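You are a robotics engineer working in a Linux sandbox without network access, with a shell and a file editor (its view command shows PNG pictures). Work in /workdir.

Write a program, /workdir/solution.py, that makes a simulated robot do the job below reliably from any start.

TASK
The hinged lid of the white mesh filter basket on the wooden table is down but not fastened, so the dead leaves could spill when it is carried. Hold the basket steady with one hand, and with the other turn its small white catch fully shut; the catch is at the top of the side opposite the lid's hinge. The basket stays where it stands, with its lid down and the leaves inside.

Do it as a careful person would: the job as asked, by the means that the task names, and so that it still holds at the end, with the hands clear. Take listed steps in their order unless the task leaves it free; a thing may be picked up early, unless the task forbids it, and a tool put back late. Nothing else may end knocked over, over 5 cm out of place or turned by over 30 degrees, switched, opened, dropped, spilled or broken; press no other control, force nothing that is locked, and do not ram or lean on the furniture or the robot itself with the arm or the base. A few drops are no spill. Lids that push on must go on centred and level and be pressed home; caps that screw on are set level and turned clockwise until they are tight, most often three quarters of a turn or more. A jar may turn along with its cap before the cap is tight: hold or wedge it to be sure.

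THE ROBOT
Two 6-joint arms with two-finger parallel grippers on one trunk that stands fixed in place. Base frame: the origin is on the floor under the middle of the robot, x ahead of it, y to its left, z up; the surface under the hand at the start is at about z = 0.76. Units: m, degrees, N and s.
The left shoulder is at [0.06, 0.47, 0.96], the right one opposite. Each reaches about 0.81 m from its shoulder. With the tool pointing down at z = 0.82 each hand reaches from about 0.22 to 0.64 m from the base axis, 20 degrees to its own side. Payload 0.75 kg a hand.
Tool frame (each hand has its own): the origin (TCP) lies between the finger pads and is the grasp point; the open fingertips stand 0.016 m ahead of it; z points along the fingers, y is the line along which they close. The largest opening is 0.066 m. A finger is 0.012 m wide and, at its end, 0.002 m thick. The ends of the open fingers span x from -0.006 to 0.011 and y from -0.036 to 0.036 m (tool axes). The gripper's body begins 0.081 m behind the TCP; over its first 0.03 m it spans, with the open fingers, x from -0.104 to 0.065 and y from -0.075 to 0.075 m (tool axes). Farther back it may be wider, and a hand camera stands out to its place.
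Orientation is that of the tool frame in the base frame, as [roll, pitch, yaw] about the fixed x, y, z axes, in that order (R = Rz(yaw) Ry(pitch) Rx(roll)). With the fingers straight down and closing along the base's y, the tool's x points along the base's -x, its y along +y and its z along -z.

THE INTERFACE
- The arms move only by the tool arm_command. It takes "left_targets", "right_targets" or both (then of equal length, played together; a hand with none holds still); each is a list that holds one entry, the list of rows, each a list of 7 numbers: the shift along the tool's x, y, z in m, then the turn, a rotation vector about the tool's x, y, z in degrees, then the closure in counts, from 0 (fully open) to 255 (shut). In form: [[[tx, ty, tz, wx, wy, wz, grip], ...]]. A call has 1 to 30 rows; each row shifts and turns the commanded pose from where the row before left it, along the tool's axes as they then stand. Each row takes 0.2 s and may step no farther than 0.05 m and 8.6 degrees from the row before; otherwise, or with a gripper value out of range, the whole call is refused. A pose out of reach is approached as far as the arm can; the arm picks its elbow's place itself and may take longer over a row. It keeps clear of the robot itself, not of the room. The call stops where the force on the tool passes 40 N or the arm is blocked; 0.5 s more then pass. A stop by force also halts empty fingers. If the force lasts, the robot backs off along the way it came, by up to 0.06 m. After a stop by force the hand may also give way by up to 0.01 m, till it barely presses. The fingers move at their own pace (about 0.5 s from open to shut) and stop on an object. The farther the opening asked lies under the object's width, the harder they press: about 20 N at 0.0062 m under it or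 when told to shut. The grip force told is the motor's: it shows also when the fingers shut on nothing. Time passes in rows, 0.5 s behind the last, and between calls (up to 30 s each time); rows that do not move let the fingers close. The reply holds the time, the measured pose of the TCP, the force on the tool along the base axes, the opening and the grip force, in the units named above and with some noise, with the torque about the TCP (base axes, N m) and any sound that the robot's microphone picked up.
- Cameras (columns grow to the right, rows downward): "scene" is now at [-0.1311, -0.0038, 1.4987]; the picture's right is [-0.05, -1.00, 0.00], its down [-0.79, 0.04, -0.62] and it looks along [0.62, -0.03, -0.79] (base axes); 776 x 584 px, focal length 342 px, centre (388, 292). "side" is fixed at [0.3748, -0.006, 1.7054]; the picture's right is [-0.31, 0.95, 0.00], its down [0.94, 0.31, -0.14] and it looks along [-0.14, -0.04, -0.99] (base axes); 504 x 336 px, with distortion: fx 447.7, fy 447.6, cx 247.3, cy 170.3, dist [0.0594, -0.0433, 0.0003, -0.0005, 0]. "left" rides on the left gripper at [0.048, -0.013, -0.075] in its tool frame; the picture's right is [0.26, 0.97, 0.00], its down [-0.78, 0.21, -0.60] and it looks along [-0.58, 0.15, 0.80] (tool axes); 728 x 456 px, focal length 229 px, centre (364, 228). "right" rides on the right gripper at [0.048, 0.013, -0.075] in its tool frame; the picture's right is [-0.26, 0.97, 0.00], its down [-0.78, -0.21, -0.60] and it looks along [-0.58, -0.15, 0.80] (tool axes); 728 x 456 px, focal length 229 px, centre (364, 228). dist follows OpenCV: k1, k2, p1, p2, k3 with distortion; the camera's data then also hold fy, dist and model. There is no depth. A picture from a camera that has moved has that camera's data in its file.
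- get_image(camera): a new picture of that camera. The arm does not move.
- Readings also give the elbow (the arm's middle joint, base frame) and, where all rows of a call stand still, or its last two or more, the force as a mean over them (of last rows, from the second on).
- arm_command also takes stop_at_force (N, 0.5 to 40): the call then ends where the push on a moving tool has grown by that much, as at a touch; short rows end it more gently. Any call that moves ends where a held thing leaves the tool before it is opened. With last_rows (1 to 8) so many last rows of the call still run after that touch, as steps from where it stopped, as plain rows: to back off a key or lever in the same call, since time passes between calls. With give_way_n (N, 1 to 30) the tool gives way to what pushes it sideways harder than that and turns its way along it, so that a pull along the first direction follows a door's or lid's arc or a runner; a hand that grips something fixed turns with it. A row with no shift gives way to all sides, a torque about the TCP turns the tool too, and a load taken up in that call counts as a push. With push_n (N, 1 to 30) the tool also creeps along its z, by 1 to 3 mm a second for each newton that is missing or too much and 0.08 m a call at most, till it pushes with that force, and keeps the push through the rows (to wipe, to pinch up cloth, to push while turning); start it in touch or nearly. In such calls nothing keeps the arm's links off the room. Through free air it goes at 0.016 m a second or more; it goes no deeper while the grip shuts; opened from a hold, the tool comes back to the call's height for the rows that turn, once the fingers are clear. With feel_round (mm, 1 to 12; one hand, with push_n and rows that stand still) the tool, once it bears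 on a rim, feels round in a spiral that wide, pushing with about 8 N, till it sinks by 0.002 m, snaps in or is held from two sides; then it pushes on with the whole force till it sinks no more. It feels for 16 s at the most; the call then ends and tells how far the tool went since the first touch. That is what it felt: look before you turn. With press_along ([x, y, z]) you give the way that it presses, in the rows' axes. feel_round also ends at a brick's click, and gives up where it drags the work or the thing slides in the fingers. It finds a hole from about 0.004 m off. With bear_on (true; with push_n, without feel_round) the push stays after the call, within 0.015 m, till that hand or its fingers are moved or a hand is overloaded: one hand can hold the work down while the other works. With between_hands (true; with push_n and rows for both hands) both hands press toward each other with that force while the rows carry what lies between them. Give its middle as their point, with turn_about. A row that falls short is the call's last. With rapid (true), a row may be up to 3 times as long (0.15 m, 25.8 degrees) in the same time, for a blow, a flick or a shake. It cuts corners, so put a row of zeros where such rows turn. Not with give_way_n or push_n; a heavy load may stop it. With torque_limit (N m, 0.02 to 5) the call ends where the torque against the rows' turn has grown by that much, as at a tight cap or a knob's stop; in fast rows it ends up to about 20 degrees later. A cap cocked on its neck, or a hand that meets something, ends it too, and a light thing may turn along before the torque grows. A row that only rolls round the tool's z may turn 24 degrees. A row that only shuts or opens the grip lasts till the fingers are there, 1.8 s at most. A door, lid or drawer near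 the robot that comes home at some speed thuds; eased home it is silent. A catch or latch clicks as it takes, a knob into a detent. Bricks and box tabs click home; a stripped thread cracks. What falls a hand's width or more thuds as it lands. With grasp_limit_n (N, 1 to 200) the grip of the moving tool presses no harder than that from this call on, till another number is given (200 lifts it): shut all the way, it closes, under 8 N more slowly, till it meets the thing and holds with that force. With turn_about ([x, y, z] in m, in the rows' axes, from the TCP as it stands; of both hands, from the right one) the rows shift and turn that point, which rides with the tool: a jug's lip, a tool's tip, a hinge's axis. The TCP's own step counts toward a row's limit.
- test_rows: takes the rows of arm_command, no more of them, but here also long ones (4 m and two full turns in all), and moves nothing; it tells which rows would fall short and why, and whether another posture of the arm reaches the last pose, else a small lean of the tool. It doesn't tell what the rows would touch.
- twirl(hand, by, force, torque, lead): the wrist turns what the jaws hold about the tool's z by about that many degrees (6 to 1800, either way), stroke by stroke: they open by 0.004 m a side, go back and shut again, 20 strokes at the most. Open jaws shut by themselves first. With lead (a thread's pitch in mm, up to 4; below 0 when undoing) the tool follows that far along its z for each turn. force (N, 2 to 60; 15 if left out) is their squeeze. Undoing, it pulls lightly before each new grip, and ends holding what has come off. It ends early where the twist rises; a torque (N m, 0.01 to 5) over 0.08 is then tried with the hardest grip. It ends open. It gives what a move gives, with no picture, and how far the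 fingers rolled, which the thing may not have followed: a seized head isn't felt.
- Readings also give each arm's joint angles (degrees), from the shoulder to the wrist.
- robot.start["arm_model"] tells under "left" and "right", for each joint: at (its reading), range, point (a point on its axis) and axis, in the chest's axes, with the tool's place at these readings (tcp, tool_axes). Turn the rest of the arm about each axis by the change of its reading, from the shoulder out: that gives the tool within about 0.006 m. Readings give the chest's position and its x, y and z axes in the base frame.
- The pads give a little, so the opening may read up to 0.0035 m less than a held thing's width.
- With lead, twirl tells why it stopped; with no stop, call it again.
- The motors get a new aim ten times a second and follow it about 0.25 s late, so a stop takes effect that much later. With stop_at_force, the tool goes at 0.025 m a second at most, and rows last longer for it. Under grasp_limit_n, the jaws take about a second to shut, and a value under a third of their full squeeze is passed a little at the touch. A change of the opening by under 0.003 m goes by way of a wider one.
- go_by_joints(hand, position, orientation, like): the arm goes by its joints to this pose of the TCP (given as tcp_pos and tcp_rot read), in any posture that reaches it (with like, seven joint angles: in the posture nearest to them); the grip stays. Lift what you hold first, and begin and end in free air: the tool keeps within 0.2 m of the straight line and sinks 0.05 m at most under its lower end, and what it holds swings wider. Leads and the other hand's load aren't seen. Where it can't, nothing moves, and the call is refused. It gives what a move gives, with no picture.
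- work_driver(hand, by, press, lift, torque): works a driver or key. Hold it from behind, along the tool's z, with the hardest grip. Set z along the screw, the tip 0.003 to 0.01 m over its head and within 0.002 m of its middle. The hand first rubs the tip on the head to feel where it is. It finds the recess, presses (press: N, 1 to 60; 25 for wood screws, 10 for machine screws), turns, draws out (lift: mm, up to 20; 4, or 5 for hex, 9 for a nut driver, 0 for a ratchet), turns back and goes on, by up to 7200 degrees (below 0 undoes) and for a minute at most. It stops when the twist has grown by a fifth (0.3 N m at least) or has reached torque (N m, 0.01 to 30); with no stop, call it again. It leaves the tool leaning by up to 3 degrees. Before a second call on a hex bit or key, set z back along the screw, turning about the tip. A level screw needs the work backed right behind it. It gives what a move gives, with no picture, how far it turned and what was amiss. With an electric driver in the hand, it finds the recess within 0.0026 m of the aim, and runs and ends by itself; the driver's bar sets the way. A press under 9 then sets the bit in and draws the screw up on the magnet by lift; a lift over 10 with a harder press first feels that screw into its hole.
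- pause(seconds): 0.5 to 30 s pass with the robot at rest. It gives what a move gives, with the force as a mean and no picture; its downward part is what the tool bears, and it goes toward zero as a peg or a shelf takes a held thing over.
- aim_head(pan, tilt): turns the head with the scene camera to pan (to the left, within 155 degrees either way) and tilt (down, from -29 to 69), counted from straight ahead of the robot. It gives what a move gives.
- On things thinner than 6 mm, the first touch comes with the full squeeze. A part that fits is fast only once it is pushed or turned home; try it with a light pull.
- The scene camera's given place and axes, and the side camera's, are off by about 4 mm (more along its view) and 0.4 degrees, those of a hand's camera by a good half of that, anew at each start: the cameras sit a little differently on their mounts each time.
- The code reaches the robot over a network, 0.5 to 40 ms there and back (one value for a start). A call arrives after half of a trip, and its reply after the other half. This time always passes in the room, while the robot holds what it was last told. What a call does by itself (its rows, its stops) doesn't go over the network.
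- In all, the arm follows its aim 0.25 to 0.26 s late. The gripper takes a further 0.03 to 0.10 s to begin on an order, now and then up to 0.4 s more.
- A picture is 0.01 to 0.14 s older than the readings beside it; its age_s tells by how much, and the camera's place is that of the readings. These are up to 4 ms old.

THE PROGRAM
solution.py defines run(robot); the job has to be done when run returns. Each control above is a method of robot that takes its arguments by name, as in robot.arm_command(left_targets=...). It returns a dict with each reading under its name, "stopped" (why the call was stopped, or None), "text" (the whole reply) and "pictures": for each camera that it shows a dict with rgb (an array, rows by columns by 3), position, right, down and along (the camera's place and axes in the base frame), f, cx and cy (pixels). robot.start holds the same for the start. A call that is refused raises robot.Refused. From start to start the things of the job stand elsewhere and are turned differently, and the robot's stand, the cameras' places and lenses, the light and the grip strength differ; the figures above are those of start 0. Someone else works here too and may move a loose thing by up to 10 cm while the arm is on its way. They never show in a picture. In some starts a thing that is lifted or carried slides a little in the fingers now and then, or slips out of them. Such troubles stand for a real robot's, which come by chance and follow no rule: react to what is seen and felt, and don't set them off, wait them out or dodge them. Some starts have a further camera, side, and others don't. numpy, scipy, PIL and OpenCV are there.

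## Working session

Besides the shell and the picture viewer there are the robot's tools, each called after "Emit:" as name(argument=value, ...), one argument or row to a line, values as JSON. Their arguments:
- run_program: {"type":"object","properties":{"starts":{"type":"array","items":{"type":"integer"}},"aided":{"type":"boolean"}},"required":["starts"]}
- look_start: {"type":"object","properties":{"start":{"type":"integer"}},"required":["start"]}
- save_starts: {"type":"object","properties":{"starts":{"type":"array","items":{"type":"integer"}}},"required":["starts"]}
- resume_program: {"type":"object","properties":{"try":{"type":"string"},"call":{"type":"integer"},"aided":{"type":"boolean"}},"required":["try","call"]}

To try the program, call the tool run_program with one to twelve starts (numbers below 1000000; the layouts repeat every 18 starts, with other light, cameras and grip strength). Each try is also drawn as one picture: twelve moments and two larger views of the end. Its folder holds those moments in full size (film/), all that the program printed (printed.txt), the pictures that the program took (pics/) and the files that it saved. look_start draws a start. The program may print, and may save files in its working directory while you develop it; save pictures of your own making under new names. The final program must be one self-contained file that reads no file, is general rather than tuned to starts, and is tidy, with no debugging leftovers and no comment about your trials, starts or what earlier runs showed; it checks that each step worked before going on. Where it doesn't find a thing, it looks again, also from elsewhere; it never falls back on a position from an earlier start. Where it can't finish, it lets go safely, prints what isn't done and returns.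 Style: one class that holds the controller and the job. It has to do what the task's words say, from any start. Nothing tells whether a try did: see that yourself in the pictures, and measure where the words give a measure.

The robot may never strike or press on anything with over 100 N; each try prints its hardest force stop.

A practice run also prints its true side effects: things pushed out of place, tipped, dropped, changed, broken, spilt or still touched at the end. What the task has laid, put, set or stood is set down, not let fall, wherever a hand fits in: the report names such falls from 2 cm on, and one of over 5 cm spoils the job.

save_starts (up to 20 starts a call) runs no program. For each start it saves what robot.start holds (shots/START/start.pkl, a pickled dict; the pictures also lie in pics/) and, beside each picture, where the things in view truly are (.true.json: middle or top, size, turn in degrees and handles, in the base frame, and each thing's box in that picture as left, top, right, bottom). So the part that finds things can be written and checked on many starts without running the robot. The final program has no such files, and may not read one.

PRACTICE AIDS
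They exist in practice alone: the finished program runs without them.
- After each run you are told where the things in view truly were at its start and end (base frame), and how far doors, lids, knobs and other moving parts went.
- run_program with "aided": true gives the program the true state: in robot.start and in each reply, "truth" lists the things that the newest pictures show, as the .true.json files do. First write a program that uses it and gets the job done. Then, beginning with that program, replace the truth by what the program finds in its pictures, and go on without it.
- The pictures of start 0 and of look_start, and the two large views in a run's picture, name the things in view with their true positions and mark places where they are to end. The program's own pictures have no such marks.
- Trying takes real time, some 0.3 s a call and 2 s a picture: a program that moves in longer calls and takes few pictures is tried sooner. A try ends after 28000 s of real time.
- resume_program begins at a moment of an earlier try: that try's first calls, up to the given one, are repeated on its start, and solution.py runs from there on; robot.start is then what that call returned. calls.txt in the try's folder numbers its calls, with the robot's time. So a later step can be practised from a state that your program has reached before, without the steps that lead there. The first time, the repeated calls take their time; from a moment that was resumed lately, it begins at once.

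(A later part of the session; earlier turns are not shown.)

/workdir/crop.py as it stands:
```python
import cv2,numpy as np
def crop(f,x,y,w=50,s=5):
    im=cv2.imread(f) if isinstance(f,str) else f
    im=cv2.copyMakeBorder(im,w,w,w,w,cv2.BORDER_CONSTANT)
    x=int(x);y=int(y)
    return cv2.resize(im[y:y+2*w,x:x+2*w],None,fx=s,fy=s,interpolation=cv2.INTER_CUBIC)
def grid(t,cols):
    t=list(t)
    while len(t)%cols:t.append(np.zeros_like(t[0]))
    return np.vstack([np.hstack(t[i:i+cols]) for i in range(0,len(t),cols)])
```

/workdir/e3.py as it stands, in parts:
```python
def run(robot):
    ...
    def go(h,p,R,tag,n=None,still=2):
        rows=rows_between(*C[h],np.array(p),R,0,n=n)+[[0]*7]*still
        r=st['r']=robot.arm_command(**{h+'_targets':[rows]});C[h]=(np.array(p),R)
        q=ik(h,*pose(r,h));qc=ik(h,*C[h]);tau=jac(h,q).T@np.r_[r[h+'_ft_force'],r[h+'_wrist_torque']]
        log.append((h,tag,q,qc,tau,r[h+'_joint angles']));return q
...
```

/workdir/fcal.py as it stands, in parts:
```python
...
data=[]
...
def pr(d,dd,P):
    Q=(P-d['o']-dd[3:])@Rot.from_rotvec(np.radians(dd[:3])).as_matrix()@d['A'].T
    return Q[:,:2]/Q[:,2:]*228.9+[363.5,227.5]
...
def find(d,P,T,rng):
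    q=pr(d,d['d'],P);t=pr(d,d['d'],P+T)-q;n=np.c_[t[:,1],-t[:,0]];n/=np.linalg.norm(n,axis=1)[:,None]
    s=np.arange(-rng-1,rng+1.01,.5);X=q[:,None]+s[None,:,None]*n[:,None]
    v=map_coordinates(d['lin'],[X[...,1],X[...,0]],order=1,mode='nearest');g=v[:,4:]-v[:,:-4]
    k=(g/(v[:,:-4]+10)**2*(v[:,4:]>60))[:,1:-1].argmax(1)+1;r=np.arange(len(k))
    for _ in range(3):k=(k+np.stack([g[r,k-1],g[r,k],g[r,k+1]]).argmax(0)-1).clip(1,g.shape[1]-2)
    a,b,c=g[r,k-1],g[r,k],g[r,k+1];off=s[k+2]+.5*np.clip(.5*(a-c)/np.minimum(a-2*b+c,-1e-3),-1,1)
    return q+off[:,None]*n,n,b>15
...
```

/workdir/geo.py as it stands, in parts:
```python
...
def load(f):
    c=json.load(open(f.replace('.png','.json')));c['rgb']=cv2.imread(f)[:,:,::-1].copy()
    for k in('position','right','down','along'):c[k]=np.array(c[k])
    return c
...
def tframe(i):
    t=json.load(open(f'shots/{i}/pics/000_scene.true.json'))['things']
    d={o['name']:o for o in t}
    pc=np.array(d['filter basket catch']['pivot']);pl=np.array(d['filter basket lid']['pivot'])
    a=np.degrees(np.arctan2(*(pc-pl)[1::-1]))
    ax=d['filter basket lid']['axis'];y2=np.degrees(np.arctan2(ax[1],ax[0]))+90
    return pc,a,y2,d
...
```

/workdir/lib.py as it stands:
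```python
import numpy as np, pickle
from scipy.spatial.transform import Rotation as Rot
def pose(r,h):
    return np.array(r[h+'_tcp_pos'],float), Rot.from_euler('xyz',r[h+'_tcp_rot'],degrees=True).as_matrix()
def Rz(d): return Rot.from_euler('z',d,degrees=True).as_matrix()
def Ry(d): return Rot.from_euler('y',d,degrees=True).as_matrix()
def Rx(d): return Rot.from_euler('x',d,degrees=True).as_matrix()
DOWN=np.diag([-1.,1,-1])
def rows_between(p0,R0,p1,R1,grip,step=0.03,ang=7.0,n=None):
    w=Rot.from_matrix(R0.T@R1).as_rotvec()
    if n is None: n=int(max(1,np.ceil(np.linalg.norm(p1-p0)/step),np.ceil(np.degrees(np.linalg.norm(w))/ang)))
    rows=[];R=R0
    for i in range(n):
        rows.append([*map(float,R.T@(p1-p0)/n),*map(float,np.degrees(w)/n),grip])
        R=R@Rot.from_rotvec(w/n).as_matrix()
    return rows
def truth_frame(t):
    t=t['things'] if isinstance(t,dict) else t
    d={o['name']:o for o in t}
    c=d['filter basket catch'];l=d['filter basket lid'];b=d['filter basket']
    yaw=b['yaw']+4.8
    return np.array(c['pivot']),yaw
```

View /workdir/v/a.png

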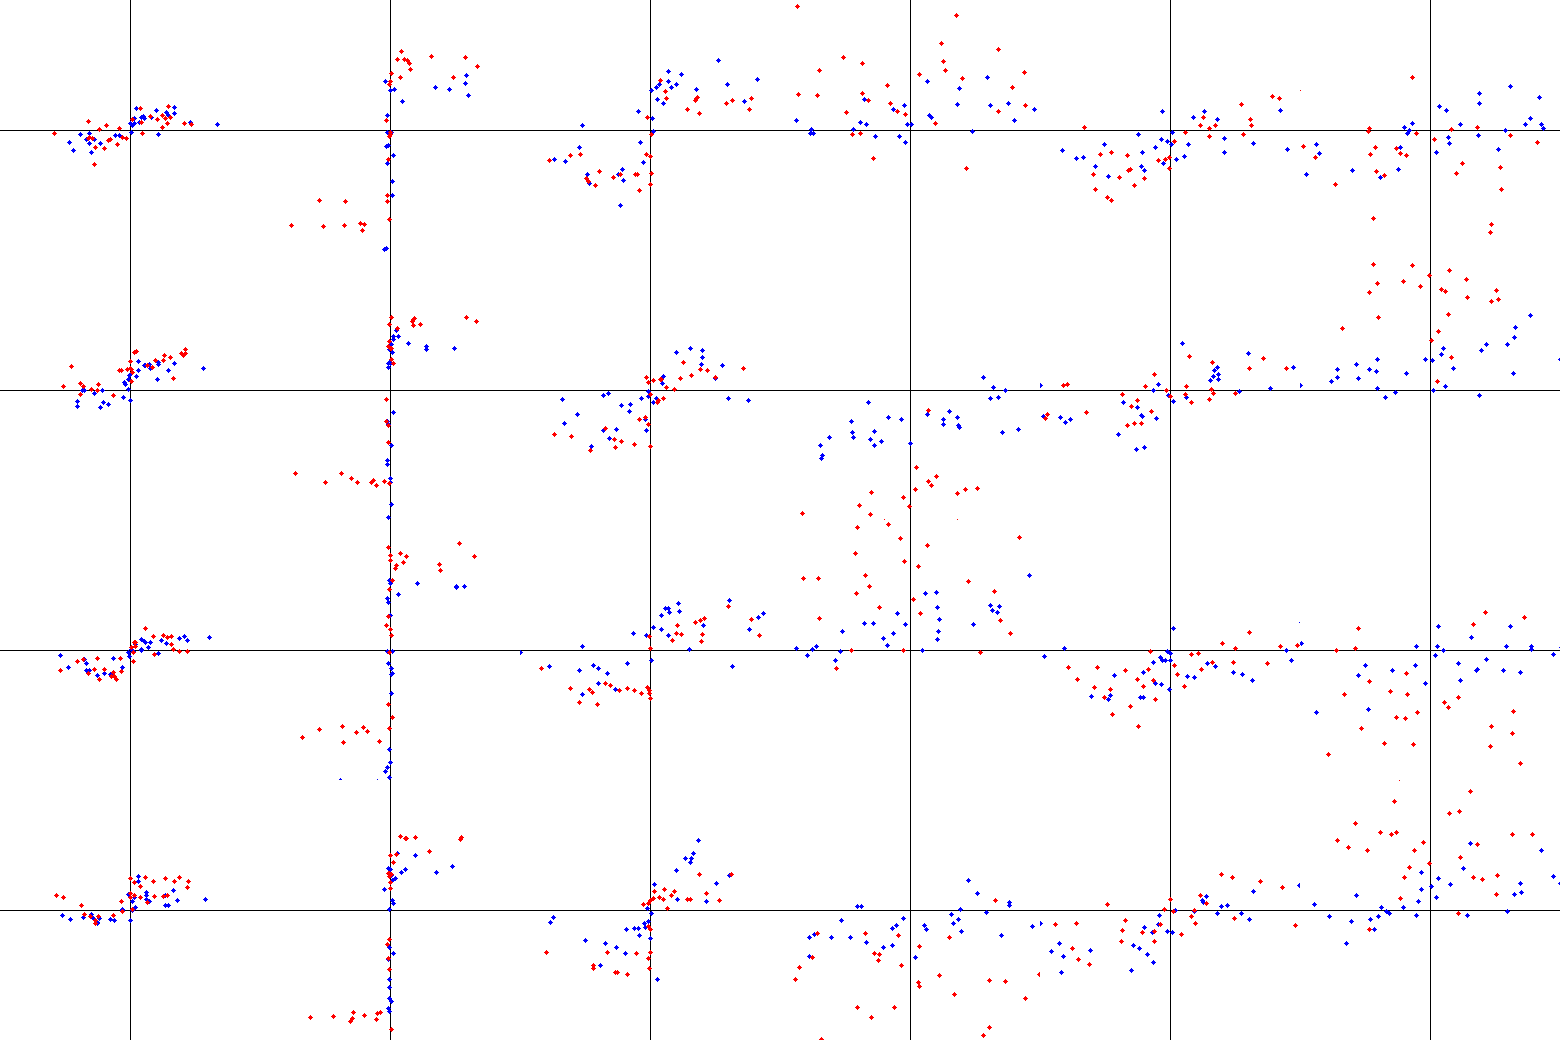

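```bash
cd /workdir; cat > fcal2.py <<'E'
from fcal import *
L=pickle.load(open('runs/003_start0/log.pkl','rb'))
for d in data:d['w']=66.1;d['m']=len([0 for e in data if 'm' in e])
ex=[]
for h,r,c in L:
    p,R=pose(r,h);A=np.array([c['right'],c['down'],c['along']])@R
    g=[0,60,120,170,200,220,235,255,0][len(ex)%9]
    m=0 if h=='left' else 18
    print(h,g,r[h+'_gripper_width'],R.T@(c['position']-p)*1000,data[m]['o'])
    ex.append(dict(h=h,A=data[m]['A'],o=data[m]['o'],c=c,lin=cv2.GaussianBlur(c['rgb'].max(2).astype(np.float32),(0,0),.7),w=r[h+'_gripper_width']*1000,m=m,g=g))
from crop import grid
cv2.imwrite('v/b.png',grid([cv2.resize((255*(e['c']['rgb'][120:330,250:480,::-1]/255.)**.6).astype(np.uint8),None,fx=2,fy=2) for e in ex[2:8]],3))
data+= [e for e in ex if e['w']>8]
def both(x,w):
    P=[];T=[]
    for sg in(1,-1):
        S=[((x[0],x[3],x[2]),(x[1],x[3],x[2]),np.linspace(.2,.8,8)),
           ((x[0],x[3],x[2]),(x[4],x[5],-35),np.linspace(.06,1 if w>30 else .3,24)),
           ((x[1],x[6],x[2]),(x[7],x[8],-10),np.linspace(.08,1,16))]
        for k,(a,b,s) in enumerate(S):
            a=(np.array(a)+[0,w/2,0])*[1,sg,1];b=(np.array(b)+[0,w/2,0])*[1,sg,1];P.append(a+s[:,None]*(b-a));T.append(np.tile((b-a)/np.linalg.norm(b-a),(len(s),1))*sg*(1,-1,1)[k])
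    return np.vstack(P),np.vstack(T)
x0=np.array([-0.5,9.5,13,0,-11,1,-1,15.6,6.5]);x=x0.copy();M=np.zeros((36,6))
for it,rng in enumerate((14,8,4,3,2,2)):
    for d in data:d['d']=M[d['m']]
    obs=[find(d,*both(x,d['w']),rng) for d in data]
    def res(p):
        PP={w:both(p[:9],w)[0] for w in set(d['w'] for d in data)}
        o=[((pr(d,p[9+6*d['m']:15+6*d['m']],PP[d['w']])-e)*n).sum(1)*ok for d,(e,n,ok) in zip(data,obs)]
        return np.r_[np.concatenate(o),(p[9:].reshape(-1,6)/[.05,.05,.05,2,2,2]).ravel(),(p[:9]-x0)*.01]
    p=np.r_[x,M.ravel()];m=96*len(data)
    for gn in range(5):
        r=res(p);J=np.array([(res(p+1e-3*e)-r)/1e-3 for e in np.eye(len(p))]).T
        w=1/(1+(r/max(.4,rng/5))**2);w[m:]=1
        p-=np.linalg.solve(J.T@(J*w[:,None]),J.T@(w*r))
    x=p[:9];M=p[9:].reshape(-1,6)
    print(x,np.median(abs(res(p)[:m])))
print(M.std(0),M[:18].mean(0),M[18:].mean(0),M[0],M[18])
r=res(p)[:m].reshape(len(data),96)
for d,rr in list(zip(data,r))[34:]:print(d['h'],d['w'],np.array([np.median(rr[a:b]) for a,b in((0,8),(8,20),(20,32),(32,48),(48,56),(56,68),(68,80),(80,96))]))
E
time python3 fcal2.py
```

```text
[array([ 47.41, -12.34, -75.37]), array([ 47.52,  12.85, -75.7 ])] [0.48 0.52 0.15]
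(287.3, 158.2) [  9.49 -33.    12.95]
(286.3, 179.7) [ -0.22 -33.    13.67]
(175, 385) [ -7.05 -33.   -58.88]
(441, 198) [ 8.74 33.   12.8 ]
(431.5, 215.5) [-0.87 33.   13.02]
(470, 400) [-14.67  33.   -54.03]
(150, 165) [ 15.58 -55.   -23.79]
(540, 272) [  9.65  55.   -25.9 ]
left 0 0.0662 [ 47.48 -11.79 -75.27] [ 47.56 -12.14 -75.2 ]
left 60 0.05 [ 47.88 -12.12 -75.15] [ 47.56 -12.14 -75.2 ]
left 120 0.035 [ 47.75 -12.09 -75.25] [ 47.56 -12.14 -75.2 ]
left 170 0.0218 [ 47.71 -12.06 -75.31] [ 47.56 -12.14 -75.2 ]
left 200 0.0139 [ 47.84 -12.09 -75.21] [ 47.56 -12.14 -75.2 ]
left 220 0.0101 [ 47.74 -11.99 -75.21] [ 47.56 -12.14 -75.2 ]
left 235 0.0059 [ 47.86 -12.01 -75.11] [ 47.56 -12.14 -75.2 ]
left 255 0.0 [ 47.48 -11.86 -75.23] [ 47.56 -12.14 -75.2 ]
left 0 0.0662 [ 47.58 -11.82 -75.15] [ 47.56 -12.14 -75.2 ]
right 0 0.0659 [ 47.58  13.13 -75.38] [ 47.43  12.91 -75.61]
right 60 0.05 [ 47.55  13.21 -75.29] [ 47.43  12.91 -75.61]
right 120 0.0352 [ 47.46  13.21 -75.39] [ 47.43  12.91 -75.61]
right 170 0.0218 [ 47.46  13.21 -75.39] [ 47.43  12.91 -75.61]
right 200 0.014 [ 47.86  13.21 -75.48] [ 47.43  12.91 -75.61]
right 220 0.0101 [ 47.76  13.24 -75.56] [ 47.43  12.91 -75.61]
right 235 0.0058 [ 47.86  13.24 -75.46] [ 47.43  12.91 -75.61]
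right 255 0.0005 [ 47.76  13.24 -75.56] [ 47.43  12.91 -75.61]
right 0 0.0659 [ 47.73  13.24 -75.64] [ 47.43  12.91 -75.61]
[ -1.07   8.82  14.44   0.   -18.1    4.41   1.74  14.08  11.8 ] 0.1617820619127981
[ -1.1    8.56  14.83   0.01 -19.09   4.94   2.54  13.61  13.15] 0.14363241451799563
[ -1.1    8.55  14.83   0.01 -19.11   4.96   2.54  13.58  13.17] 0.14092146341559417
[ -1.1    8.54  14.83   0.01 -19.11   4.96   2.55  13.57  13.2 ] 0.13618129320458294
[ -1.1    8.53  14.82   0.01 -19.13   4.97   2.57  13.55  13.22] 0.13740595445203868
[ -1.1    8.53  14.83   0.01 -19.14   4.97   2.57  13.55  13.22] 0.13635604817060246
[0.02 0.   0.03 2.05 1.32 2.22] [ 0.   -0.   -0.01 -0.02 -0.47 -0.05] [-0.    0.    0.01  0.02  0.15  0.05] [ 0.09 -0.01 -0.12  0.14  0.06  1.21] [ 0.01 -0.01  0.01 -0.43  1.14 -1.01]
right 66.1 [ 0.21  0.12 -0.2   0.08 -0.39 -0.07  0.17 -0.01]
right 66.1 [-0.2  -0.09  0.09  0.12 -0.04  0.03 -0.15 -0.09]
left 66.19999999999999 [ 0.05 -0.16 -0.35  0.11 -0.28 -0.08 -0.03 -0.53]
left 50.0 [ 0.2   0.07  0.04  0.1  -0.08  0.04  0.29 -0.41]
left 35.0 [ 0.11  0.06  0.05  0.09 -0.17  0.01  0.27 -0.12]
left 21.8 [ 0.3   0.25  0.34  0.07  0.12  0.06  0.2  -0.1 ]
left 13.899999999999999 [ 0.19  0.09  0.31  0.16 -0.02  0.    0.15  0.11]
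left 10.1 [ 0.04 -0.02 -0.1   0.22 -0.21 -0.3  -0.15  0.37]
left 66.19999999999999 [ 0.07 -0.13 -0.36  0.11 -0.29 -0.07 -0.03 -0.53]
right 65.9 [ 0.06  0.14  0.06 -0.34 -0.    0.05  0.03 -0.09]
right 50.0 [-0.05 -0.   -0.07 -0.11 -0.09  0.    0.   -0.02]
right 35.2 [-0.24 -0.28 -0.36  0.1  -0.32 -0.28 -0.01  0.15]
right 21.8 [ 0.24  0.25  0.26  0.01  0.15  0.26  0.28 -0.  ]
right 14.0 [ 0.17 -0.04 -0.01  0.24 -0.1  -0.03  0.07  0.11]
right 10.1 [ 0.01 -0.04 -0.02  0.42 -0.2  -0.03 -0.03  0.15]
right 65.9 [ 0.07  0.14  0.05 -0.35  0.    0.07  0.03 -0.09]
real	1m30.072s
user	1m20.845s
sys	0m0.892s
```

View /workdir/v/b.png

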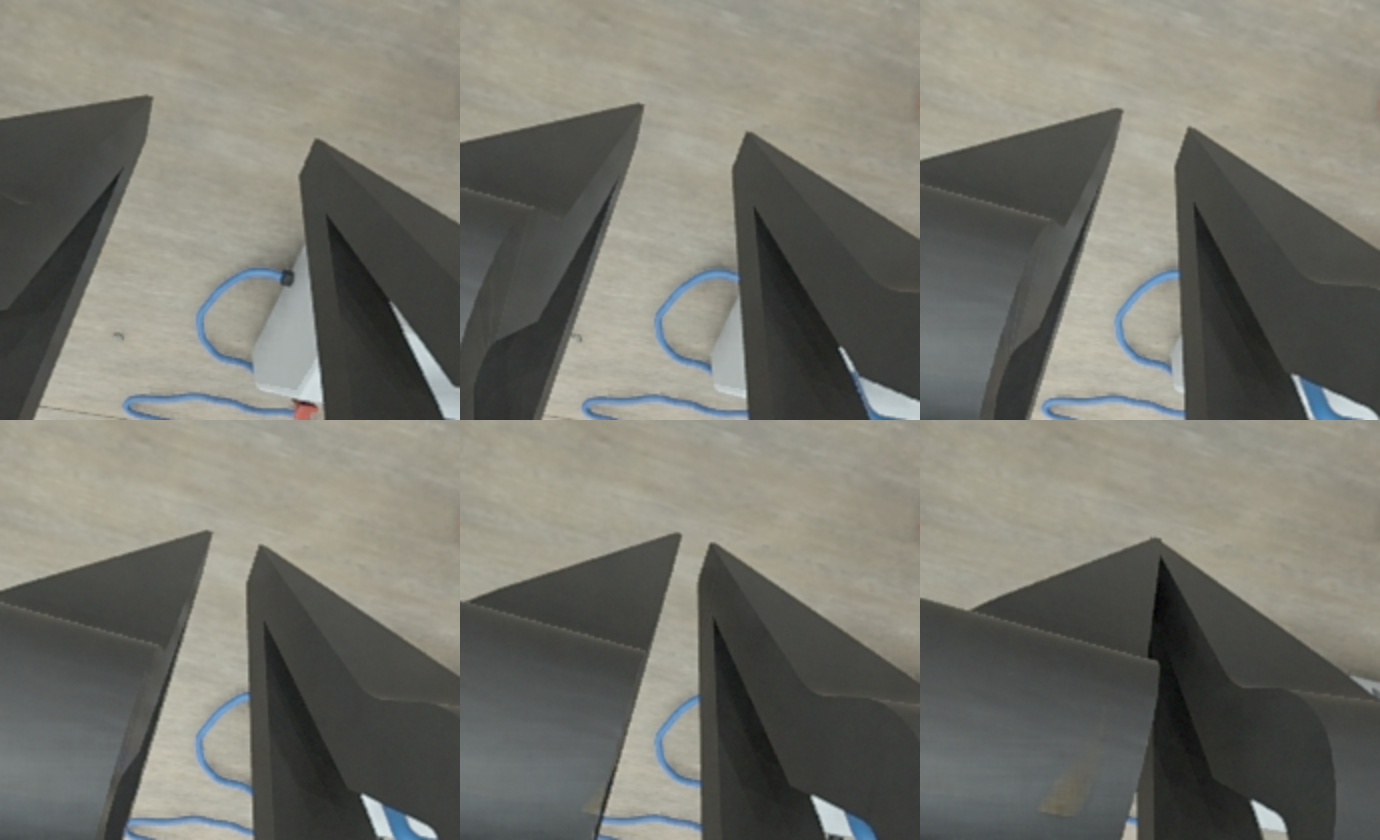

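```bash
cd /workdir; cat > core.py <<'E'
import cv2
import numpy as np
from scipy.ndimage import map_coordinates
from scipy.spatial.transform import Rotation

MM = 0.001
HANDS = ("left", "right")

UPPER_ARM, FOREARM, HAND_LENGTH = 0.306, 0.300, 0.200
SHOULDER = {"left": np.array([0.06, 0.47, 0.96]), "right": np.array([0.06, -0.47, 0.96])}
LAG_RISING = np.array([0.12, 0.70, 0.28, 0.1, 0.15, 0.1])
LAG_FALLING = np.array([0.12, 1.20, 0.35, 0.1, 0.20, 0.1])
FULL_OPENING = 0.066
TIP = np.array([3.7, 0.0, 14.8]) * MM
FINGER_EDGES = [((-1.1, 0.0, 14.8), (8.5, 0.0, 14.8), 0.2, 0.8, 8),
                ((-19.1, 5.0, -35.0), (-1.1, 0.0, 14.8), 0.0, 0.94, 24),
                ((8.5, 2.6, 14.8), (13.6, 13.2, -10.0), 0.08, 1.0, 16)]

LID_HEIGHT = 0.9165
LID_MIDDLE = np.array([-87.0, 3.0, 0.0]) * MM
LID_EDGES = [
    ((-166.0, 108.7), (-166.2, -86.3), 0.0, [(.02, .08), (.24, .72), (.86, .97)]),
    ((-158.4, -86.3), (-158.7, 108.7), 0.0, [(.14, .38), (.62, .86)]),
    ((-7.2, -106.3), (-11.3, 107.7), 0.0, [(.02, .42), (.63, .66), (.87, .98)]),
    ((-19.0, 107.7), (-14.7, -106.3), 0.0, [(.14, .40), (.60, .87)]),
    ((-11.2, 107.2), (-166.7, 108.0), 0.0, [(.03, .97)]),
    ((-166.7, 100.0), (-11.2, 98.9), 0.0, [(.17, .36), (.64, .83)]),
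    ((-166.7, -86.1), (-7.2, -107.3), 0.0, [(.03, .42), (.58, .86)]),
    ((-7.2, -99.1), (-166.7, -78.6), 0.0, [(.17, .36), (.64, .83)]),
    ((-93.4, 103.7), (-91.4, -90.3), -2.0, [(.11, .40), (.60, .89)]),
    ((-82.0, -90.3), (-84.1, 103.7), -2.0, [(.11, .40), (.60, .89)]),
    ((-12.7, 4.9), (-162.7, 14.7), -2.0, [(.14, .36), (.64, .86)]),
    ((-162.7, 6.4), (-12.7, -4.4), -2.0, [(.14, .36), (.64, .86)]),
    ((2.6, 41.7), (1.9, 72.7), -0.7, [(.1, .9)]),
    ((-8.7, 39.4), (2.3, 42.4), -0.7, [(.25, .8)]),
    ((1.8, 72.5), (-8.7, 75.9), -0.7, [(.2, .75)]),
]
POSTS = [(-87.4, -101.9), (-18.9, -111.2)]
POST_RADIUS, POST_TOP = 5.9, -0.7


def turn(axes, angles):
    return frame(Rotation.from_euler(axes, angles, degrees=True).as_matrix())


def frame(axes=None, origin=(0, 0, 0)):
    pose = np.eye(4)
    pose[:3, 3] = origin
    if axes is not None:
        pose[:3, :3] = axes
    return pose


def shift(*origin):
    return frame(origin=np.ravel(origin))


def place(pose, points):
    return np.asarray(points) @ pose[:3, :3].T + pose[:3, 3]


def rotvec(pose):
    return Rotation.from_matrix(pose[:3, :3]).as_rotvec()


def twist(six):
    return frame(Rotation.from_rotvec(six[:3]).as_matrix(), six[3:])


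inv = np.linalg.inv


class GiveUp(Exception):
    pass


class Job:
    def __init__(self, robot):
        self.robot = robot
        self.state = robot.start
        self.aim = {hand: self.tool(hand) for hand in HANDS}
        self.grip = {hand: 0 for hand in HANDS}
        self.mount = {hand: inv(self.tool(hand)) @ self.camera(robot.start["pictures"][hand]) for hand in HANDS}
        self.lid = self.lid_outline()
        self.basket = None
        self.seen = {}

    # ---- arms
    def tool(self, hand):
        return shift(self.state[hand + "_tcp_pos"]) @ turn("xyz", self.state[hand + "_tcp_rot"])

    @staticmethod
    def joints(hand, pose):
        wrist = pose[:3, 3] - HAND_LENGTH * pose[:3, 2] - SHOULDER[hand]
        bend = np.arccos(np.clip((wrist @ wrist - UPPER_ARM ** 2 - FOREARM ** 2) / (2 * UPPER_ARM * FOREARM), -1, 1))
        waist = np.arctan2(wrist[1], wrist[0])
        lean = (np.arctan2(np.hypot(*wrist[:2]), wrist[2])
                - np.arctan2(FOREARM * np.sin(bend), UPPER_ARM + FOREARM * np.cos(bend)))
        forearm = Rotation.from_euler("ZY", [waist, lean + bend])
        return np.degrees([waist, lean, bend, *(forearm.inv() * Rotation.from_matrix(pose[:3, :3])).as_euler("ZYZ")])

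    @staticmethod
    def pose_of(hand, joints):
        return (shift(SHOULDER[hand]) @ turn("ZY", joints[:2]) @ shift(0, 0, UPPER_ARM) @ turn("y", joints[2])
                @ shift(0, 0, FOREARM) @ turn("ZYZ", joints[3:]) @ shift(0, 0, HAND_LENGTH))

    @staticmethod
    def rows(start, poses, grip):
        rows = []
        for pose in poses:
            step = inv(start) @ pose
            rows.append([*map(float, step[:3, 3]), *map(float, np.degrees(rotvec(step))), grip])
            start = pose
        return rows

    def play(self, hand, poses, **options):
        for first in range(0, len(poses), 30):
            part = poses[first:first + 30]
            rows = self.rows(self.aim[hand], part, self.grip[hand])
            self.state = self.robot.arm_command(**{hand + "_targets": [rows]}, **options)
            self.aim[hand] = part[-1]
            if self.state["stopped"]:
                self.aim[hand] = self.tool(hand)
                return False
        return True

    @staticmethod
    def line(start, goal, step=0.025, angle=7.0, least=1):
        spin = rotvec(inv(start) @ goal)
        way = goal[:3, 3] - start[:3, 3]
        count = int(max(least, np.ceil(np.linalg.norm(way) / step), np.ceil(np.degrees(np.linalg.norm(spin)) / angle)))
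        return [shift(way * s) @ start @ twist(np.r_[spin * s, 0, 0, 0]) for s in np.arange(1, count + 1) / count]

    def move(self, hand, goal, step=0.025, angle=7.0, least=1, **options):
        return self.play(hand, self.line(self.aim[hand], goal, step, angle, least), **options)

    def swing(self, hand, goal):
        start, end = self.joints(hand, self.aim[hand]), self.joints(hand, goal)
        count = 2
        while True:
            poses = [self.pose_of(hand, start + (end - start) * s) for s in np.arange(1, count + 1) / count]
            rows = np.array(self.rows(self.aim[hand], poses, 0))
            if np.linalg.norm(rows[:, :3], axis=1).max() < 0.03 and np.linalg.norm(rows[:, 3:6], axis=1).max() < 8:
                return self.play(hand, poses)
            count += 2

    def set_grip(self, hand, opening, **options):
        self.grip[hand] = int(round(255 * (1 - opening / FULL_OPENING)))
        return self.play(hand, [self.aim[hand]], **options)

    def settle(self, hand, goal, tolerance=0.6 * MM, tries=6):
        goal_tip = place(goal, TIP)
        extra = np.zeros(6)
        for _ in range(tries):
            now = self.joints(hand, self.tool(hand))
            miss = np.linalg.norm(place(self.tool(hand), TIP) - goal_tip)
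            skew = np.degrees(np.linalg.norm(rotvec(inv(self.tool(hand)) @ goal)))
            if miss < tolerance and skew < 2.5:
                return True
            want = self.joints(hand, goal)
            if abs(want[1] - now[1]) < 0.6:
                want[1] = now[1]
                for _ in range(2):
                    tip = place(self.pose_of(hand, want), TIP)
                    slopes = [place(self.pose_of(hand, want + 0.1 * np.eye(6)[j]), TIP) - tip for j in (0, 2, 4)]
                    want[[0, 2, 4]] += 0.1 * np.linalg.lstsq(np.transpose(slopes), goal_tip - tip, rcond=0.05)[0]
            way = want - now
            held = self.joints(hand, self.aim[hand]) - now
            moving = np.abs(way) > 0.04
            lag = np.where(way > 0, LAG_RISING, -LAG_FALLING)
            lag = np.where(held * way > 0, np.sign(way) * np.clip(np.abs(held), 0.8 * np.abs(lag), 2.5 * np.abs(lag)), lag)
            order = np.where(moving, want + lag, now + 0.5 * held)
            if not self.move(hand, self.pose_of(hand, order), step=0.006, angle=3, least=3):
                return False
            self.log.append((now, want, order, self.joints(hand, self.tool(hand))))
        return np.linalg.norm(place(self.tool(hand), TIP) - goal_tip) < 2 * tolerance

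    # ---- pictures
    @staticmethod
    def camera(picture):
        axes = np.transpose([picture["right"], picture["down"], picture["along"]])
        return frame(Rotation.from_matrix(axes).as_matrix(), picture["position"])

    @staticmethod
    def prepare(picture):
        rgb = np.asarray(picture["rgb"])
        picture = dict(picture)
        picture["white"] = cv2.GaussianBlur(rgb.min(2).astype(np.float32), (0, 0), 0.7)
        picture["light"] = cv2.GaussianBlur(rgb.max(2).astype(np.float32), (0, 0), 0.7)
        dark = cv2.morphologyEx((picture["light"] < 50).astype(np.uint8), cv2.MORPH_OPEN, np.ones((9, 9)))
        picture["clear"] = 1 - cv2.dilate(dark, np.ones((7, 7)))
        return picture

    def snap(self, name):
        return self.prepare(self.robot.get_image(camera=name)["pictures"][name])

    @staticmethod
    def pixels(picture, pose, points):
        points = place(pose, points)
        centre = np.array([picture["cx"], picture["cy"]]) - 0.5
        return picture["f"] * points[..., :2] / np.maximum(points[..., 2:], 0.005) + centre

    @staticmethod
    def lid_outline():
        points, tangents = [], []
        for start, end, height, spans in LID_EDGES:
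            start, end = np.array([*start, height]), np.array([*end, height])
            length = np.linalg.norm(end - start)
            for low, high in spans:
                for s in np.linspace(low, high, max(2, int((high - low) * length / 2.5))):
                    points.append(start + s * (end - start))
                    tangents.append((end - start) / length)
        for x, y in POSTS:
            for a in np.radians(np.arange(143, 390, 30)):
                points.append([x + POST_RADIUS * np.cos(a), y + POST_RADIUS * np.sin(a), POST_TOP])
                tangents.append([-np.sin(a), np.cos(a), 0])
        return np.array(points) * MM, np.array(tangents)

    def edges(self, picture, pose, outline, reach, dark=False):
        points, tangents = outline
        at = self.pixels(picture, pose, points)
        along = self.pixels(picture, pose, points + MM * tangents) - at
        normals = np.c_[-along[:, 1], along[:, 0]] / (np.linalg.norm(along, axis=1, keepdims=True) + 1e-9)
        steps = np.arange(-reach - 2, reach + 2.01, 0.5)
        grid = at[:, None] + steps[None, :, None] * normals[:, None]
        image = picture["light" if dark else "white"]
        profile = map_coordinates(image, [grid[..., 1], grid[..., 0]], order=1, mode="nearest")
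        inner, outer = profile[:, :-4], profile[:, 4:]
        if dark:
            drop = outer - inner
            merit = drop / (inner + 10) ** 2 * (outer > 60)
        else:
            drop = inner - outer
            merit = drop * (inner / inner.max(1, keepdims=True).clip(1)) ** 3
        row = np.arange(len(at))
        best = merit[:, 1:-1].argmax(1) + 1
        for _ in range(3):
            best = (best + np.argmax([drop[row, best + k] for k in (-1, 0, 1)], 0) - 1).clip(1, drop.shape[1] - 2)
        before, peak, after = (drop[row, best + k] for k in (-1, 0, 1))
        offset = steps[best + 2] + 0.5 * np.clip(0.5 * (before - after) / np.minimum(before - 2 * peak + after, -1e-3), -1, 1)
        found = at + offset[:, None] * normals
        visible = self.visible(picture, at, masked=not dark)
        return found, normals, visible & (peak > 10) & (np.abs(offset) < reach), visible

    @staticmethod
    def visible(picture, at, masked=True):
        height, width = picture["clear"].shape
        inside = (at[:, 0] > 4) & (at[:, 0] < width - 5) & (at[:, 1] > 4) & (at[:, 1] < height - 5)
        if masked:
            inside &= picture["clear"][at[:, 1].clip(0, height - 1).astype(int), at[:, 0].clip(0, width - 1).astype(int)] > 0
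        return inside

    def fit(self, picture, pose, outline, reaches, slack, dark=False):
        points = outline[0]
        weight = 1 / np.repeat([np.radians(slack[0]), slack[1]], 3)
        change = np.zeros(6)
        for reach in reaches:
            found, normals, good, visible = self.edges(picture, pose @ twist(change), outline, reach, dark)

            def errors(six):
                return ((self.pixels(picture, pose @ twist(six), points) - found) * normals).sum(1)

            for _ in range(4):
                error = errors(change)
                slopes = np.transpose([(errors(change + 1e-5 * d) - error) / 1e-5 for d in np.eye(6)])
                trust = good / (1 + (error / max(0.4, reach / 4)) ** 2)
                normal = slopes.T @ (slopes * trust[:, None]) + np.diag(weight ** 2)
                change -= np.linalg.solve(normal, slopes.T @ (trust * error) + weight ** 2 * change)
        matched = good & (np.abs(errors(change)) < 1.0)
        self.debug = (picture, pose @ twist(change), points, matched, np.sqrt(np.diag(inv(normal))))
        return pose @ twist(change), int(matched.sum()), int(visible.sum())

    def finger_outline(self, opening):
        points, tangents = [], []
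        for side in (1, -1):
            for start, end, low, high, count in FINGER_EDGES:
                start, end = ((np.array(p) * MM + [0, opening / 2, 0]) * [1, side, 1] for p in (start, end))
                points += [start + s * (end - start) for s in np.linspace(low, high, count)]
                tangents += [-side * (end - start) / np.linalg.norm(end - start)] * count
        return np.array(points), np.array(tangents)

    def calibrate(self, hand, picture):
        outline = self.finger_outline(self.state[hand + "_gripper_width"])
        pose, matched, _ = self.fit(picture, inv(self.mount[hand]), outline, (24, 16, 10, 6, 3, 2), (0.1, 3 * MM), dark=True)
        self.mount[hand] = inv(pose)
        return matched

    def ridges(self, picture, pose, low, high, cell):
        x, y = np.meshgrid(np.arange(low[0], high[0], cell), np.arange(low[1], high[1], cell))
        at = self.pixels(picture, pose, np.stack([x, y, 0 * x], -1)).clip(-9, 4000).astype(np.float32)
        flat = cv2.GaussianBlur(cv2.remap(picture["white"], at, None, cv2.INTER_LINEAR), (0, 0), 0.8)
        clear = cv2.erode(cv2.remap(picture["clear"], at, None, cv2.INTER_NEAREST), np.ones((3, 3))).astype(np.float32)
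        mean = cv2.blur(flat * clear, (13, 13)) / (cv2.blur(clear, (13, 13)) + 1e-3)
        return np.clip(flat - mean, -40, 40) * clear

    def search(self, picture, pose, low, high, yaws):
        cell, half = 2 * MM, 0.15
        flat = self.ridges(picture, pose, np.array(low) - half, np.array(high) + half, cell)
        points, tangents = self.lid
        outward = np.cross(tangents, [0, 0, 1])
        hits = []
        for yaw in yaws:
            centred = turn("z", yaw) @ shift(-LID_MIDDLE)
            pattern = np.zeros((int(2 * half / cell),) * 2, np.float32)
            for offset, sign in ((-4 * MM, 1), (4 * MM, -1)):
                column, row = np.round((place(centred, points + offset * outward)[:, :2] + half) / cell).astype(int).T
                np.add.at(pattern, (row, column), sign)
            _, score, _, spot = cv2.minMaxLoc(cv2.matchTemplate(flat, pattern, cv2.TM_CCORR))
            hits.append((score, pose @ shift(*(np.array(low) + cell * np.array(spot)), 0) @ centred))
        return sorted(hits, key=lambda hit: -hit[0])

    def find_in_scene(self, picture):
        camera = self.camera(picture)
        hits = self.search(picture, inv(camera) @ shift(0, 0, LID_HEIGHT), (0.15, -0.45), (0.85, 0.45), range(0, 360, 3))
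        fits = [self.fit(picture, pose, self.lid, (3, 2, 2, 2), (0.4, 5 * MM)) for _, pose in hits[:8]]
        pose, matched, visible = max(fits, key=lambda fit: fit[1])
        self.fits = [f[1] for f in fits]
        return camera @ pose, matched, visible

    def find_near(self, picture, guess, span):
        middle = guess @ shift(LID_MIDDLE)
        hits = [hit for lift in (-0.012, 0, 0.012)
                for hit in self.search(picture, middle @ shift(0, 0, lift), (-span, -span), (span, span), range(-9, 10, 3))[:2]]
        fits = [self.fit(picture, pose, self.lid, (9, 7, 5, 4, 3, 2, 2), (3, 0.015)) for _, pose in hits]
        self.fits = [f[1] for f in fits]
        pose = max(fits, key=lambda fit: fit[1])[0]
        return self.fit(picture, pose, self.lid, (2, 2), (3, 0.015))
E
cat > t1.py <<'E'
from core import *
import pickle,json,time
from geo import tframe
np.set_printoptions(precision=1,suppress=True,linewidth=200)
class Rb:pass
for i in range(18):
    r=Rb();r.start=pickle.load(open(f'shots/{i}/start.pkl','rb'));J=Job(r)
    pc,a,_,_=tframe(i);Tt=shift(pc[0],pc[1],LID_HEIGHT)@turn('z',a-27.2)
    t=time.time();B,m,v=J.find_in_scene(J.prepare(r.start['pictures']['scene']));d=inv(Tt)@B
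    print(i,m,v,J.fits,d[:3,3]*1000,np.degrees(rotvec(d)),'%.1fs'%(time.time()-t))
    for h in HANDS:
        p=J.prepare(r.start['pictures'][h]);m0=J.mount[h];n=J.calibrate(h,p)
        t=time.time();T,m,v=J.find_near(p,inv(J.tool(h)@J.mount[h])@B,0.04);d=inv(Tt)@J.tool(h)@J.mount[h]@T
        print('     ',h,n,(J.mount[h]-m0)[:3,3]*1000,m,v,J.fits,d[:3,3]*1000,np.degrees(rotvec(d)),J.debug[4][3:]*1000,'%.1fs'%(time.time()-t))
E
python3 t1.py
```

```text
0 483 493 [483, 483, 476, 328, 309, 328, 218, 221] [-2.8  8.6  1.1] [0.3 0.1 0.3] 1.9s
      left 92 [0.2 0.1 0.9] 132 137 [132, 132, 132, 132, 132, 132] [-11.5   1.    6.7] [-3.6  0.4 -1.8] [0.8 0.5 1.4] 0.5s
      right 86 [-0.4  1.1 -1.1] 236 249 [167, 168, 235, 235, 234, 234] [ 8.6 -4.1  9.1] [-0.3 -2.4 -2.6] [0.1 0.2 0.2] 0.6s
1 483 493 [478, 483, 332, 476, 315, 223, 194, 224] [ 2.7 -5.  -3.9] [0.3 0.3 0. ] 1.7s
      left 93 [-2.7  0.   0.2] 395 410 [238, 395, 395, 395, 395, 395] [ 16.7 -12.4  10.8] [ 1.2 -3.1 -1.6] [0.1 0.1 0.3] 0.6s
      right 93 [-2.8 -0.3  0.5] 141 145 [141, 141, 141, 141, 141, 141] [-11.3   1.    6.8] [ 1.5 -0.3  2.2] [0.2 0.5 1.1] 0.6s
2 485 493 [481, 485, 331, 482, 307, 274, 215, 210] [-7.1  2.5 -7.2] [0.6 0.2 0.1] 2.0s
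      left 96 [-0.8  0.2  0.9] 180 213 [179, 178, 179, 180, 132, 121] [ 0.4  8.1 -5.4] [ 2.3 -0.6 -2.1] [0.1 0.3 0.6] 0.6s
      right 91 [ 1.3 -1.3 -1.3] 235 235 [140, 135, 227, 235, 235, 235] [-3.5 28.6 11. ] [ 6.1 -0.7  1.2] [0.3 0.2 0.5] 0.5s
3 490 493 [490, 490, 338, 490, 323, 347, 228, 243] [ 5.6  3.3 -2.2] [0.  0.1 0.2] 2.1s
      left 96 [ 0.8 -1.1  2.3] 100 144 [100, 100, 100, 100, 100, 100] [-1.4 12.6  8. ] [ 2.1  1.3 -0.7] [0.6 0.3 0.8] 0.5s
      right 94 [-0.1 -2.5 -0.2] 260 288 [141, 174, 260, 260, 260, 260] [28.3  4.5 13.5] [-1.6 -3.4  3.6] [0.1 0.3 0.7] 0.6s
4 419 453 [419, 417, 412, 281, 290, 391, 271, 211] [ 6.5 -0.3 -1.9] [-0.3 -0.3  1.1] 2.1s
      left 94 [-0.7 -2.4 -0.7] 160 161 [132, 123, 160, 160, 160, 160] [-4.2 -4.7  1.5] [0.6 0.3 3.1] [0.4 0.4 0.4] 0.6s
      right 95 [-0.8 -0.7  1.5] 345 345 [345, 345, 345, 345, 345, 345] [-0.1 -8.4  5.9] [-0.8  2.6  2.1] [0.7 0.4 1. ] 0.6s
5 466 493 [465, 465, 466, 296, 319, 295, 185, 177] [ 3.  -4.7 -1.2] [ 0.1 -0.1 -0.7] 1.9s
      left 94 [-2.3 -0.4  1.6] 306 315 [306, 306, 306, 306, 166, 306] [-6.5 -5.2 -8. ] [-1.5  1.8 -0.6] [0.1 0.1 0.3] 0.6s
      right 94 [ 1.4  2.2 -5.3] 241 244 [241, 241, 241, 241, 241, 241] [-0.6 -7.7  4.8] [-0.7  1.1  1.9] [0.2 0.3 0.4] 0.5s
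6 327 452 [327, 316, 322, 227, 228, 190, 211, 165] [ 3.5 11.2  1.8] [ 0.4  0.1 -0.3] 1.9s
      left 95 [-2.  -0.6 -0.5] 264 268 [264, 264, 264, 263, 264, 264] [ 3.7 -4.8 -2.8] [ 1.  -1.   2.7] [0.9 0.4 1.2] 0.5s
      right 94 [-3.6 -0.1  1.4] 353 393 [153, 153, 353, 353, 353, 353] [-19.9  12.    2.6] [ 1.3  3.4 -5.3] [0.7 0.4 0.9] 0.6s
7 492 493 [492, 489, 356, 332, 490, 249, 224, 178] [7.4 0.7 1.3] [ 0.4 -0.2  0.2] 2.1s
      left 94 [ 2.7 -0.  -1.6] 174 186 [174, 174, 174, 174, 174, 174] [  4.4 -13.1  -1.1] [-2.8 -2.1 -1.3] [0.2 0.3 0.3] 0.5s
      right 96 [ 0.2 -0.3  1.6] 160 166 [93, 160, 81, 113, 160, 160] [-1.6  7.8  5.9] [ 2.5  0.7 -1.5] [0.6 0.2 0.6] 0.6s
8 368 438 [368, 367, 274, 250, 267, 228, 208, 239] [-6.  -2.2  5.3] [ 0.1 -0.3  0.3] 1.9s
      left 95 [ 1.3 -1.2 -1.6] 287 289 [287, 286, 287, 287, 198, 196] [  4.8 -15.6   3.3] [-0.6 -0.6 -2.7] [0.2 0.3 0.3] 0.6s
      right 93 [-3.6 -0.8  5.1] 169 169 [169, 169, 167, 167, 167, 167] [-5.2 -3.   0.1] [ 0.9  3.1 -1.7] [1.6 3.7 3.3] 0.6s
9 443 493 [442, 441, 310, 443, 293, 256, 197, 165] [-5.7  3.6  8.7] [0.2 0.5 1.4] 1.8s
      left 92 [ 0.4 -3.3  1.3] 297 302 [297, 296, 296, 296, 144, 125] [  9.8 -14.5   6.8] [-2.  -2.4 -2.8] [0.1 0.2 0.3] 0.6s
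      right 94 [-0.6 -0.8  4.4] 219 227 [219, 219, 123, 123, 114, 103] [ 8.   1.4 -5.4] [-0.2 -1.7  0.6] [0.8 0.2 1.4] 0.6s
10 456 493 [456, 453, 317, 456, 278, 230, 236, 225] [-5.6  5.9 -6.2] [-0.   0.2  0.4] 2.0s
      left 96 [-1.4  0.3  2.7] 341 350 [215, 187, 341, 341, 341, 341] [-9.4 -3.7 -2.7] [-3.4  0.6  0.3] [0.1 0.2 0.2] 0.7s
      right 94 [ 2.9 -1.2  0.8] 249 270 [122, 249, 249, 249, 249, 249] [-8.7  1.5  6. ] [1.3 1.3 0.3] [0.2 0.2 0.7] 0.5s
11 434 477 [432, 431, 313, 434, 305, 293, 209, 209] [14.3 -1.6  3.5] [ 1.  0. -1.] 2.5s
      left 94 [-3.2  0.6  4.4] 246 256 [246, 246, 246, 246, 145, 164] [  7.3 -12.6  -1. ] [-1.1 -4.6 -0. ] [0.1 0.2 0.4] 0.7s
      right 90 [-0.2  0.2  0.7] 293 296 [255, 293, 293, 293, 293, 293] [-6.5  0.4  2.3] [1.3 2.7 0.6] [0.2 0.4 0.5] 0.6s
12 391 475 [391, 390, 274, 268, 369, 181, 173, 173] [ 2.  11.9  2.8] [ 0.6 -0.  -0.6] 2.4s
      left 95 [ 3.  -1.4 -1. ] 203 214 [203, 203, 203, 203, 203, 162] [  0.5 -10.1  -2.6] [-2.4 -4.2  2. ] [0.5 0.9 1.2] 0.9s
      right 94 [ 1.5 -0.4  2.3] 212 215 [212, 212, 212, 212, 212, 212] [ -0.1 -13.8   0.6] [-2.3  0.6  0.9] [0.7 0.4 1. ] 0.8s
13 490 493 [490, 488, 332, 330, 253, 256, 227, 216] [-8.6  3.5  2.9] [-0.1  0.2 -0.1] 2.4s
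      left 96 [ 1.3  0.  -2.7] 118 159 [118, 118, 118, 84, 83, 83] [ 3.8 -0.2 -0.8] [-0.4 -1.3 -0.2] [0.9 0.4 1.1] 0.6s
      right 95 [-2.8  1.9 -2. ] 309 385 [308, 308, 308, 308, 309, 308] [-6.7 -9.1  0.8] [-1.5  1.5 -1.8] [0.2 0.2 0.5] 0.8s
14 486 493 [484, 482, 486, 333, 338, 315, 225, 198] [-0.7 -5.1  2. ] [-0.2  0.2  0.7] 2.3s
      left 90 [-0.8 -0.4  0.8] 320 320 [320, 320, 320, 320, 320, 320] [-10.7  -0.7  -4.6] [-1.6  0.9  2.3] [0.1 0.2 0.4] 0.7s
      right 86 [ 2.2 -0.5 -4.4] 139 147 [140, 136, 140, 140, 111, 112] [3.2 0.6 1.7] [-2.5 -0.  -1.3] [0.6 0.3 0.8] 0.7s
15 321 363 [317, 321, 275, 273, 288, 262, 260, 187] [ 2.   0.2 -4.6] [0.  0.2 0.9] 2.8s
      left 93 [-1.6  0.9 -2.5] 273 276 [273, 273, 273, 273, 273, 273] [ -3.9 -21.5   0.8] [-2.1  0.5 -2.9] [0.8 0.5 0.8] 0.7s
      right 93 [-1.4  2.5  2.1] 252 253 [252, 252, 252, 252, 252, 252] [  6.1 -16.7  -6.8] [-1.5  1.  -1.9] [1.1 1.  1. ] 0.8s
16 489 493 [489, 488, 360, 489, 341, 365, 248, 209] [-3.2  6.1  2.5] [0.4 0.  0.1] 2.6s
      left 95 [ 2.6 -1.1 -2.3] 243 243 [243, 243, 242, 242, 243, 243] [-6.3  3.1  0.6] [-2.  -0.6  2.1] [0.9 1.5 0.6] 0.7s
      right 93 [ 3.6  1.  -0.9] 42 74 [40, 32, 37, 39, 44, 42] [-48.8  -6.3  14.5] [ 0.5  0.5 -6.7] [7.3 8.2 8. ] 0.7s
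17 477 493 [477, 476, 477, 331, 320, 335, 200, 201] [4.5 4.4 0.3] [ 0.2  0.1 -0.2] 2.7s
      left 95 [ 2.7  1.3 -2.2] 240 250 [239, 240, 241, 240, 240, 241] [2.6 5.5 6.8] [ 1.5 -0.   0.7] [0.1 0.3 0.6] 0.6s
      right 95 [ 3.3  2.9 -3.3] 252 272 [252, 252, 252, 252, 252, 252] [ 6.8 -7.3  0.9] [-0.4 -0.4  5.5] [0.2 0.2 0.3] 0.6s
```

```bash
cd /workdir; cat > dev.py <<'E'
class Dev(Job):
    def __init__(self, robot):
        super().__init__(robot)
        self.log = []
        np.set_printoptions(precision=1, suppress=True, linewidth=200)
        self.nominal = dict(self.mount)
        self.n = 0
    def begin(self):
        for hand in HANDS:
            self.calibrate(hand, self.prepare(self.robot.start["pictures"][hand]))
        for hand, s in (("left", 1), ("right", -1)):
            self.move(hand, shift(0.3, 0.3 * s, 1.08) @ turn("y", 180))
        B, m, v = self.find_in_scene(self.snap("scene"))
        x = B[:3, 0]
        self.basket = shift(B[0, 3], B[1, 3], LID_HEIGHT) @ turn("z", np.degrees(np.arctan2(x[1], x[0])))
        print("scene", m, v, self.basket[:3, 3] * 1000)
    def sight(self, hand, tag="", wide=False):
        p = self.snap(hand)
        cam = self.camera(p) @ inv(self.nominal[hand]) @ self.mount[hand]
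        if hand in self.seen and not wide:
            T, m, v = self.fit(p, inv(cam) @ self.seen[hand], self.lid, (9, 7, 5, 4, 3, 2, 2), (1.5, 0.006))
        if hand not in self.seen or wide or m < 0.8 * v:
            T, m, v = self.find_near(p, inv(cam) @ self.seen.get(hand, self.basket), 0.04)
        self.seen[hand] = cam @ T
        rel = inv(T) @ inv(self.mount[hand])
        self.rel = rel
        tr = [o for o in self.state.get("truth", []) if o["name"] in ("filter basket", "filter basket catch")]
        print(tag, hand, m, v, "tip", place(rel, TIP) * 1000, "z", rel[:3, 2] * 100, "F", self.state[hand + "_ft_force"], "T", self.state[hand + "_wrist_torque"], "w", self.state[hand + "_gripper_width"], self.state[hand + "_finger_force"],
              "seen", self.seen[hand][:3, 3] * 1000, [(o["centre"], o.get("yaw", o.get("now"))) for o in tr], self.state["stopped"], self.state.get("sound", ""))
        return rel
    def at(self, tip, axes):
        return shift(np.array(tip) * MM) @ axes @ shift(-TIP)
    def servo(self, hand, D, n=3, tag=""):
        for i in range(n):
            goal = self.seen.get(hand, self.basket) @ D
            if np.linalg.norm((goal - self.tool(hand))[:3, 3]) > 0.03 or np.linalg.norm(rotvec(inv(goal) @ self.tool(hand))) > 0.2:
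                self.swing(hand, goal)
            k = len(self.log)
            ok = self.settle(hand, goal)
            self.sight(hand, f"{tag} servo{i} ok={ok} n={len(self.log)-k} err={(place(self.tool(hand),TIP)-place(goal,TIP))*1000}")
E
cat > e4.py <<'E'
def run(robot):
    J=Dev(robot);J.begin();h='right'
    ax=turn('z',-25)@turn('y',180-20)
    J.set_grip(h,0.0)
    for tag,xy in(('window',(-125,-35)),('bar',(-88,-40)),):
        J.servo(h,J.at((*xy,45),ax),1,tag)
        J.servo(h,J.at((*xy,8),ax),2,tag)
        for k in range(12):
            J.move(h,shift(0,0,-.003)@J.aim[h],least=2);J.sight(h,'down%d'%k)
        J.move(h,shift(0,0,.07)@J.aim[h])
    J.set_grip(h,0.066)
    # pin
    ax=turn('z',-10)@turn('y',180-20)
    J.servo(h,J.at((-125,-35,45),ax),1,tag)
    J.set_grip(h,0.0)
    J.servo(h,J.at((-125,-35,8),ax),1,tag)
    J.move(h,shift(0,0,-.005)@J.aim[h],least=2)
    r=robot.arm_command(right_targets=[[[0,0,0,0,0,0,255]]*15],push_n=6,bear_on=True,press_along=[float(v) for v in J.aim[h][2,:3]*-1]);J.state=r;print(r['text']);J.sight(h,'bear')
    import pickle;pickle.dump(J.log,open('log.pkl','wb'))
E
cat core.py dev.py e4.py > solution.py
```

```text
(no output)
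```

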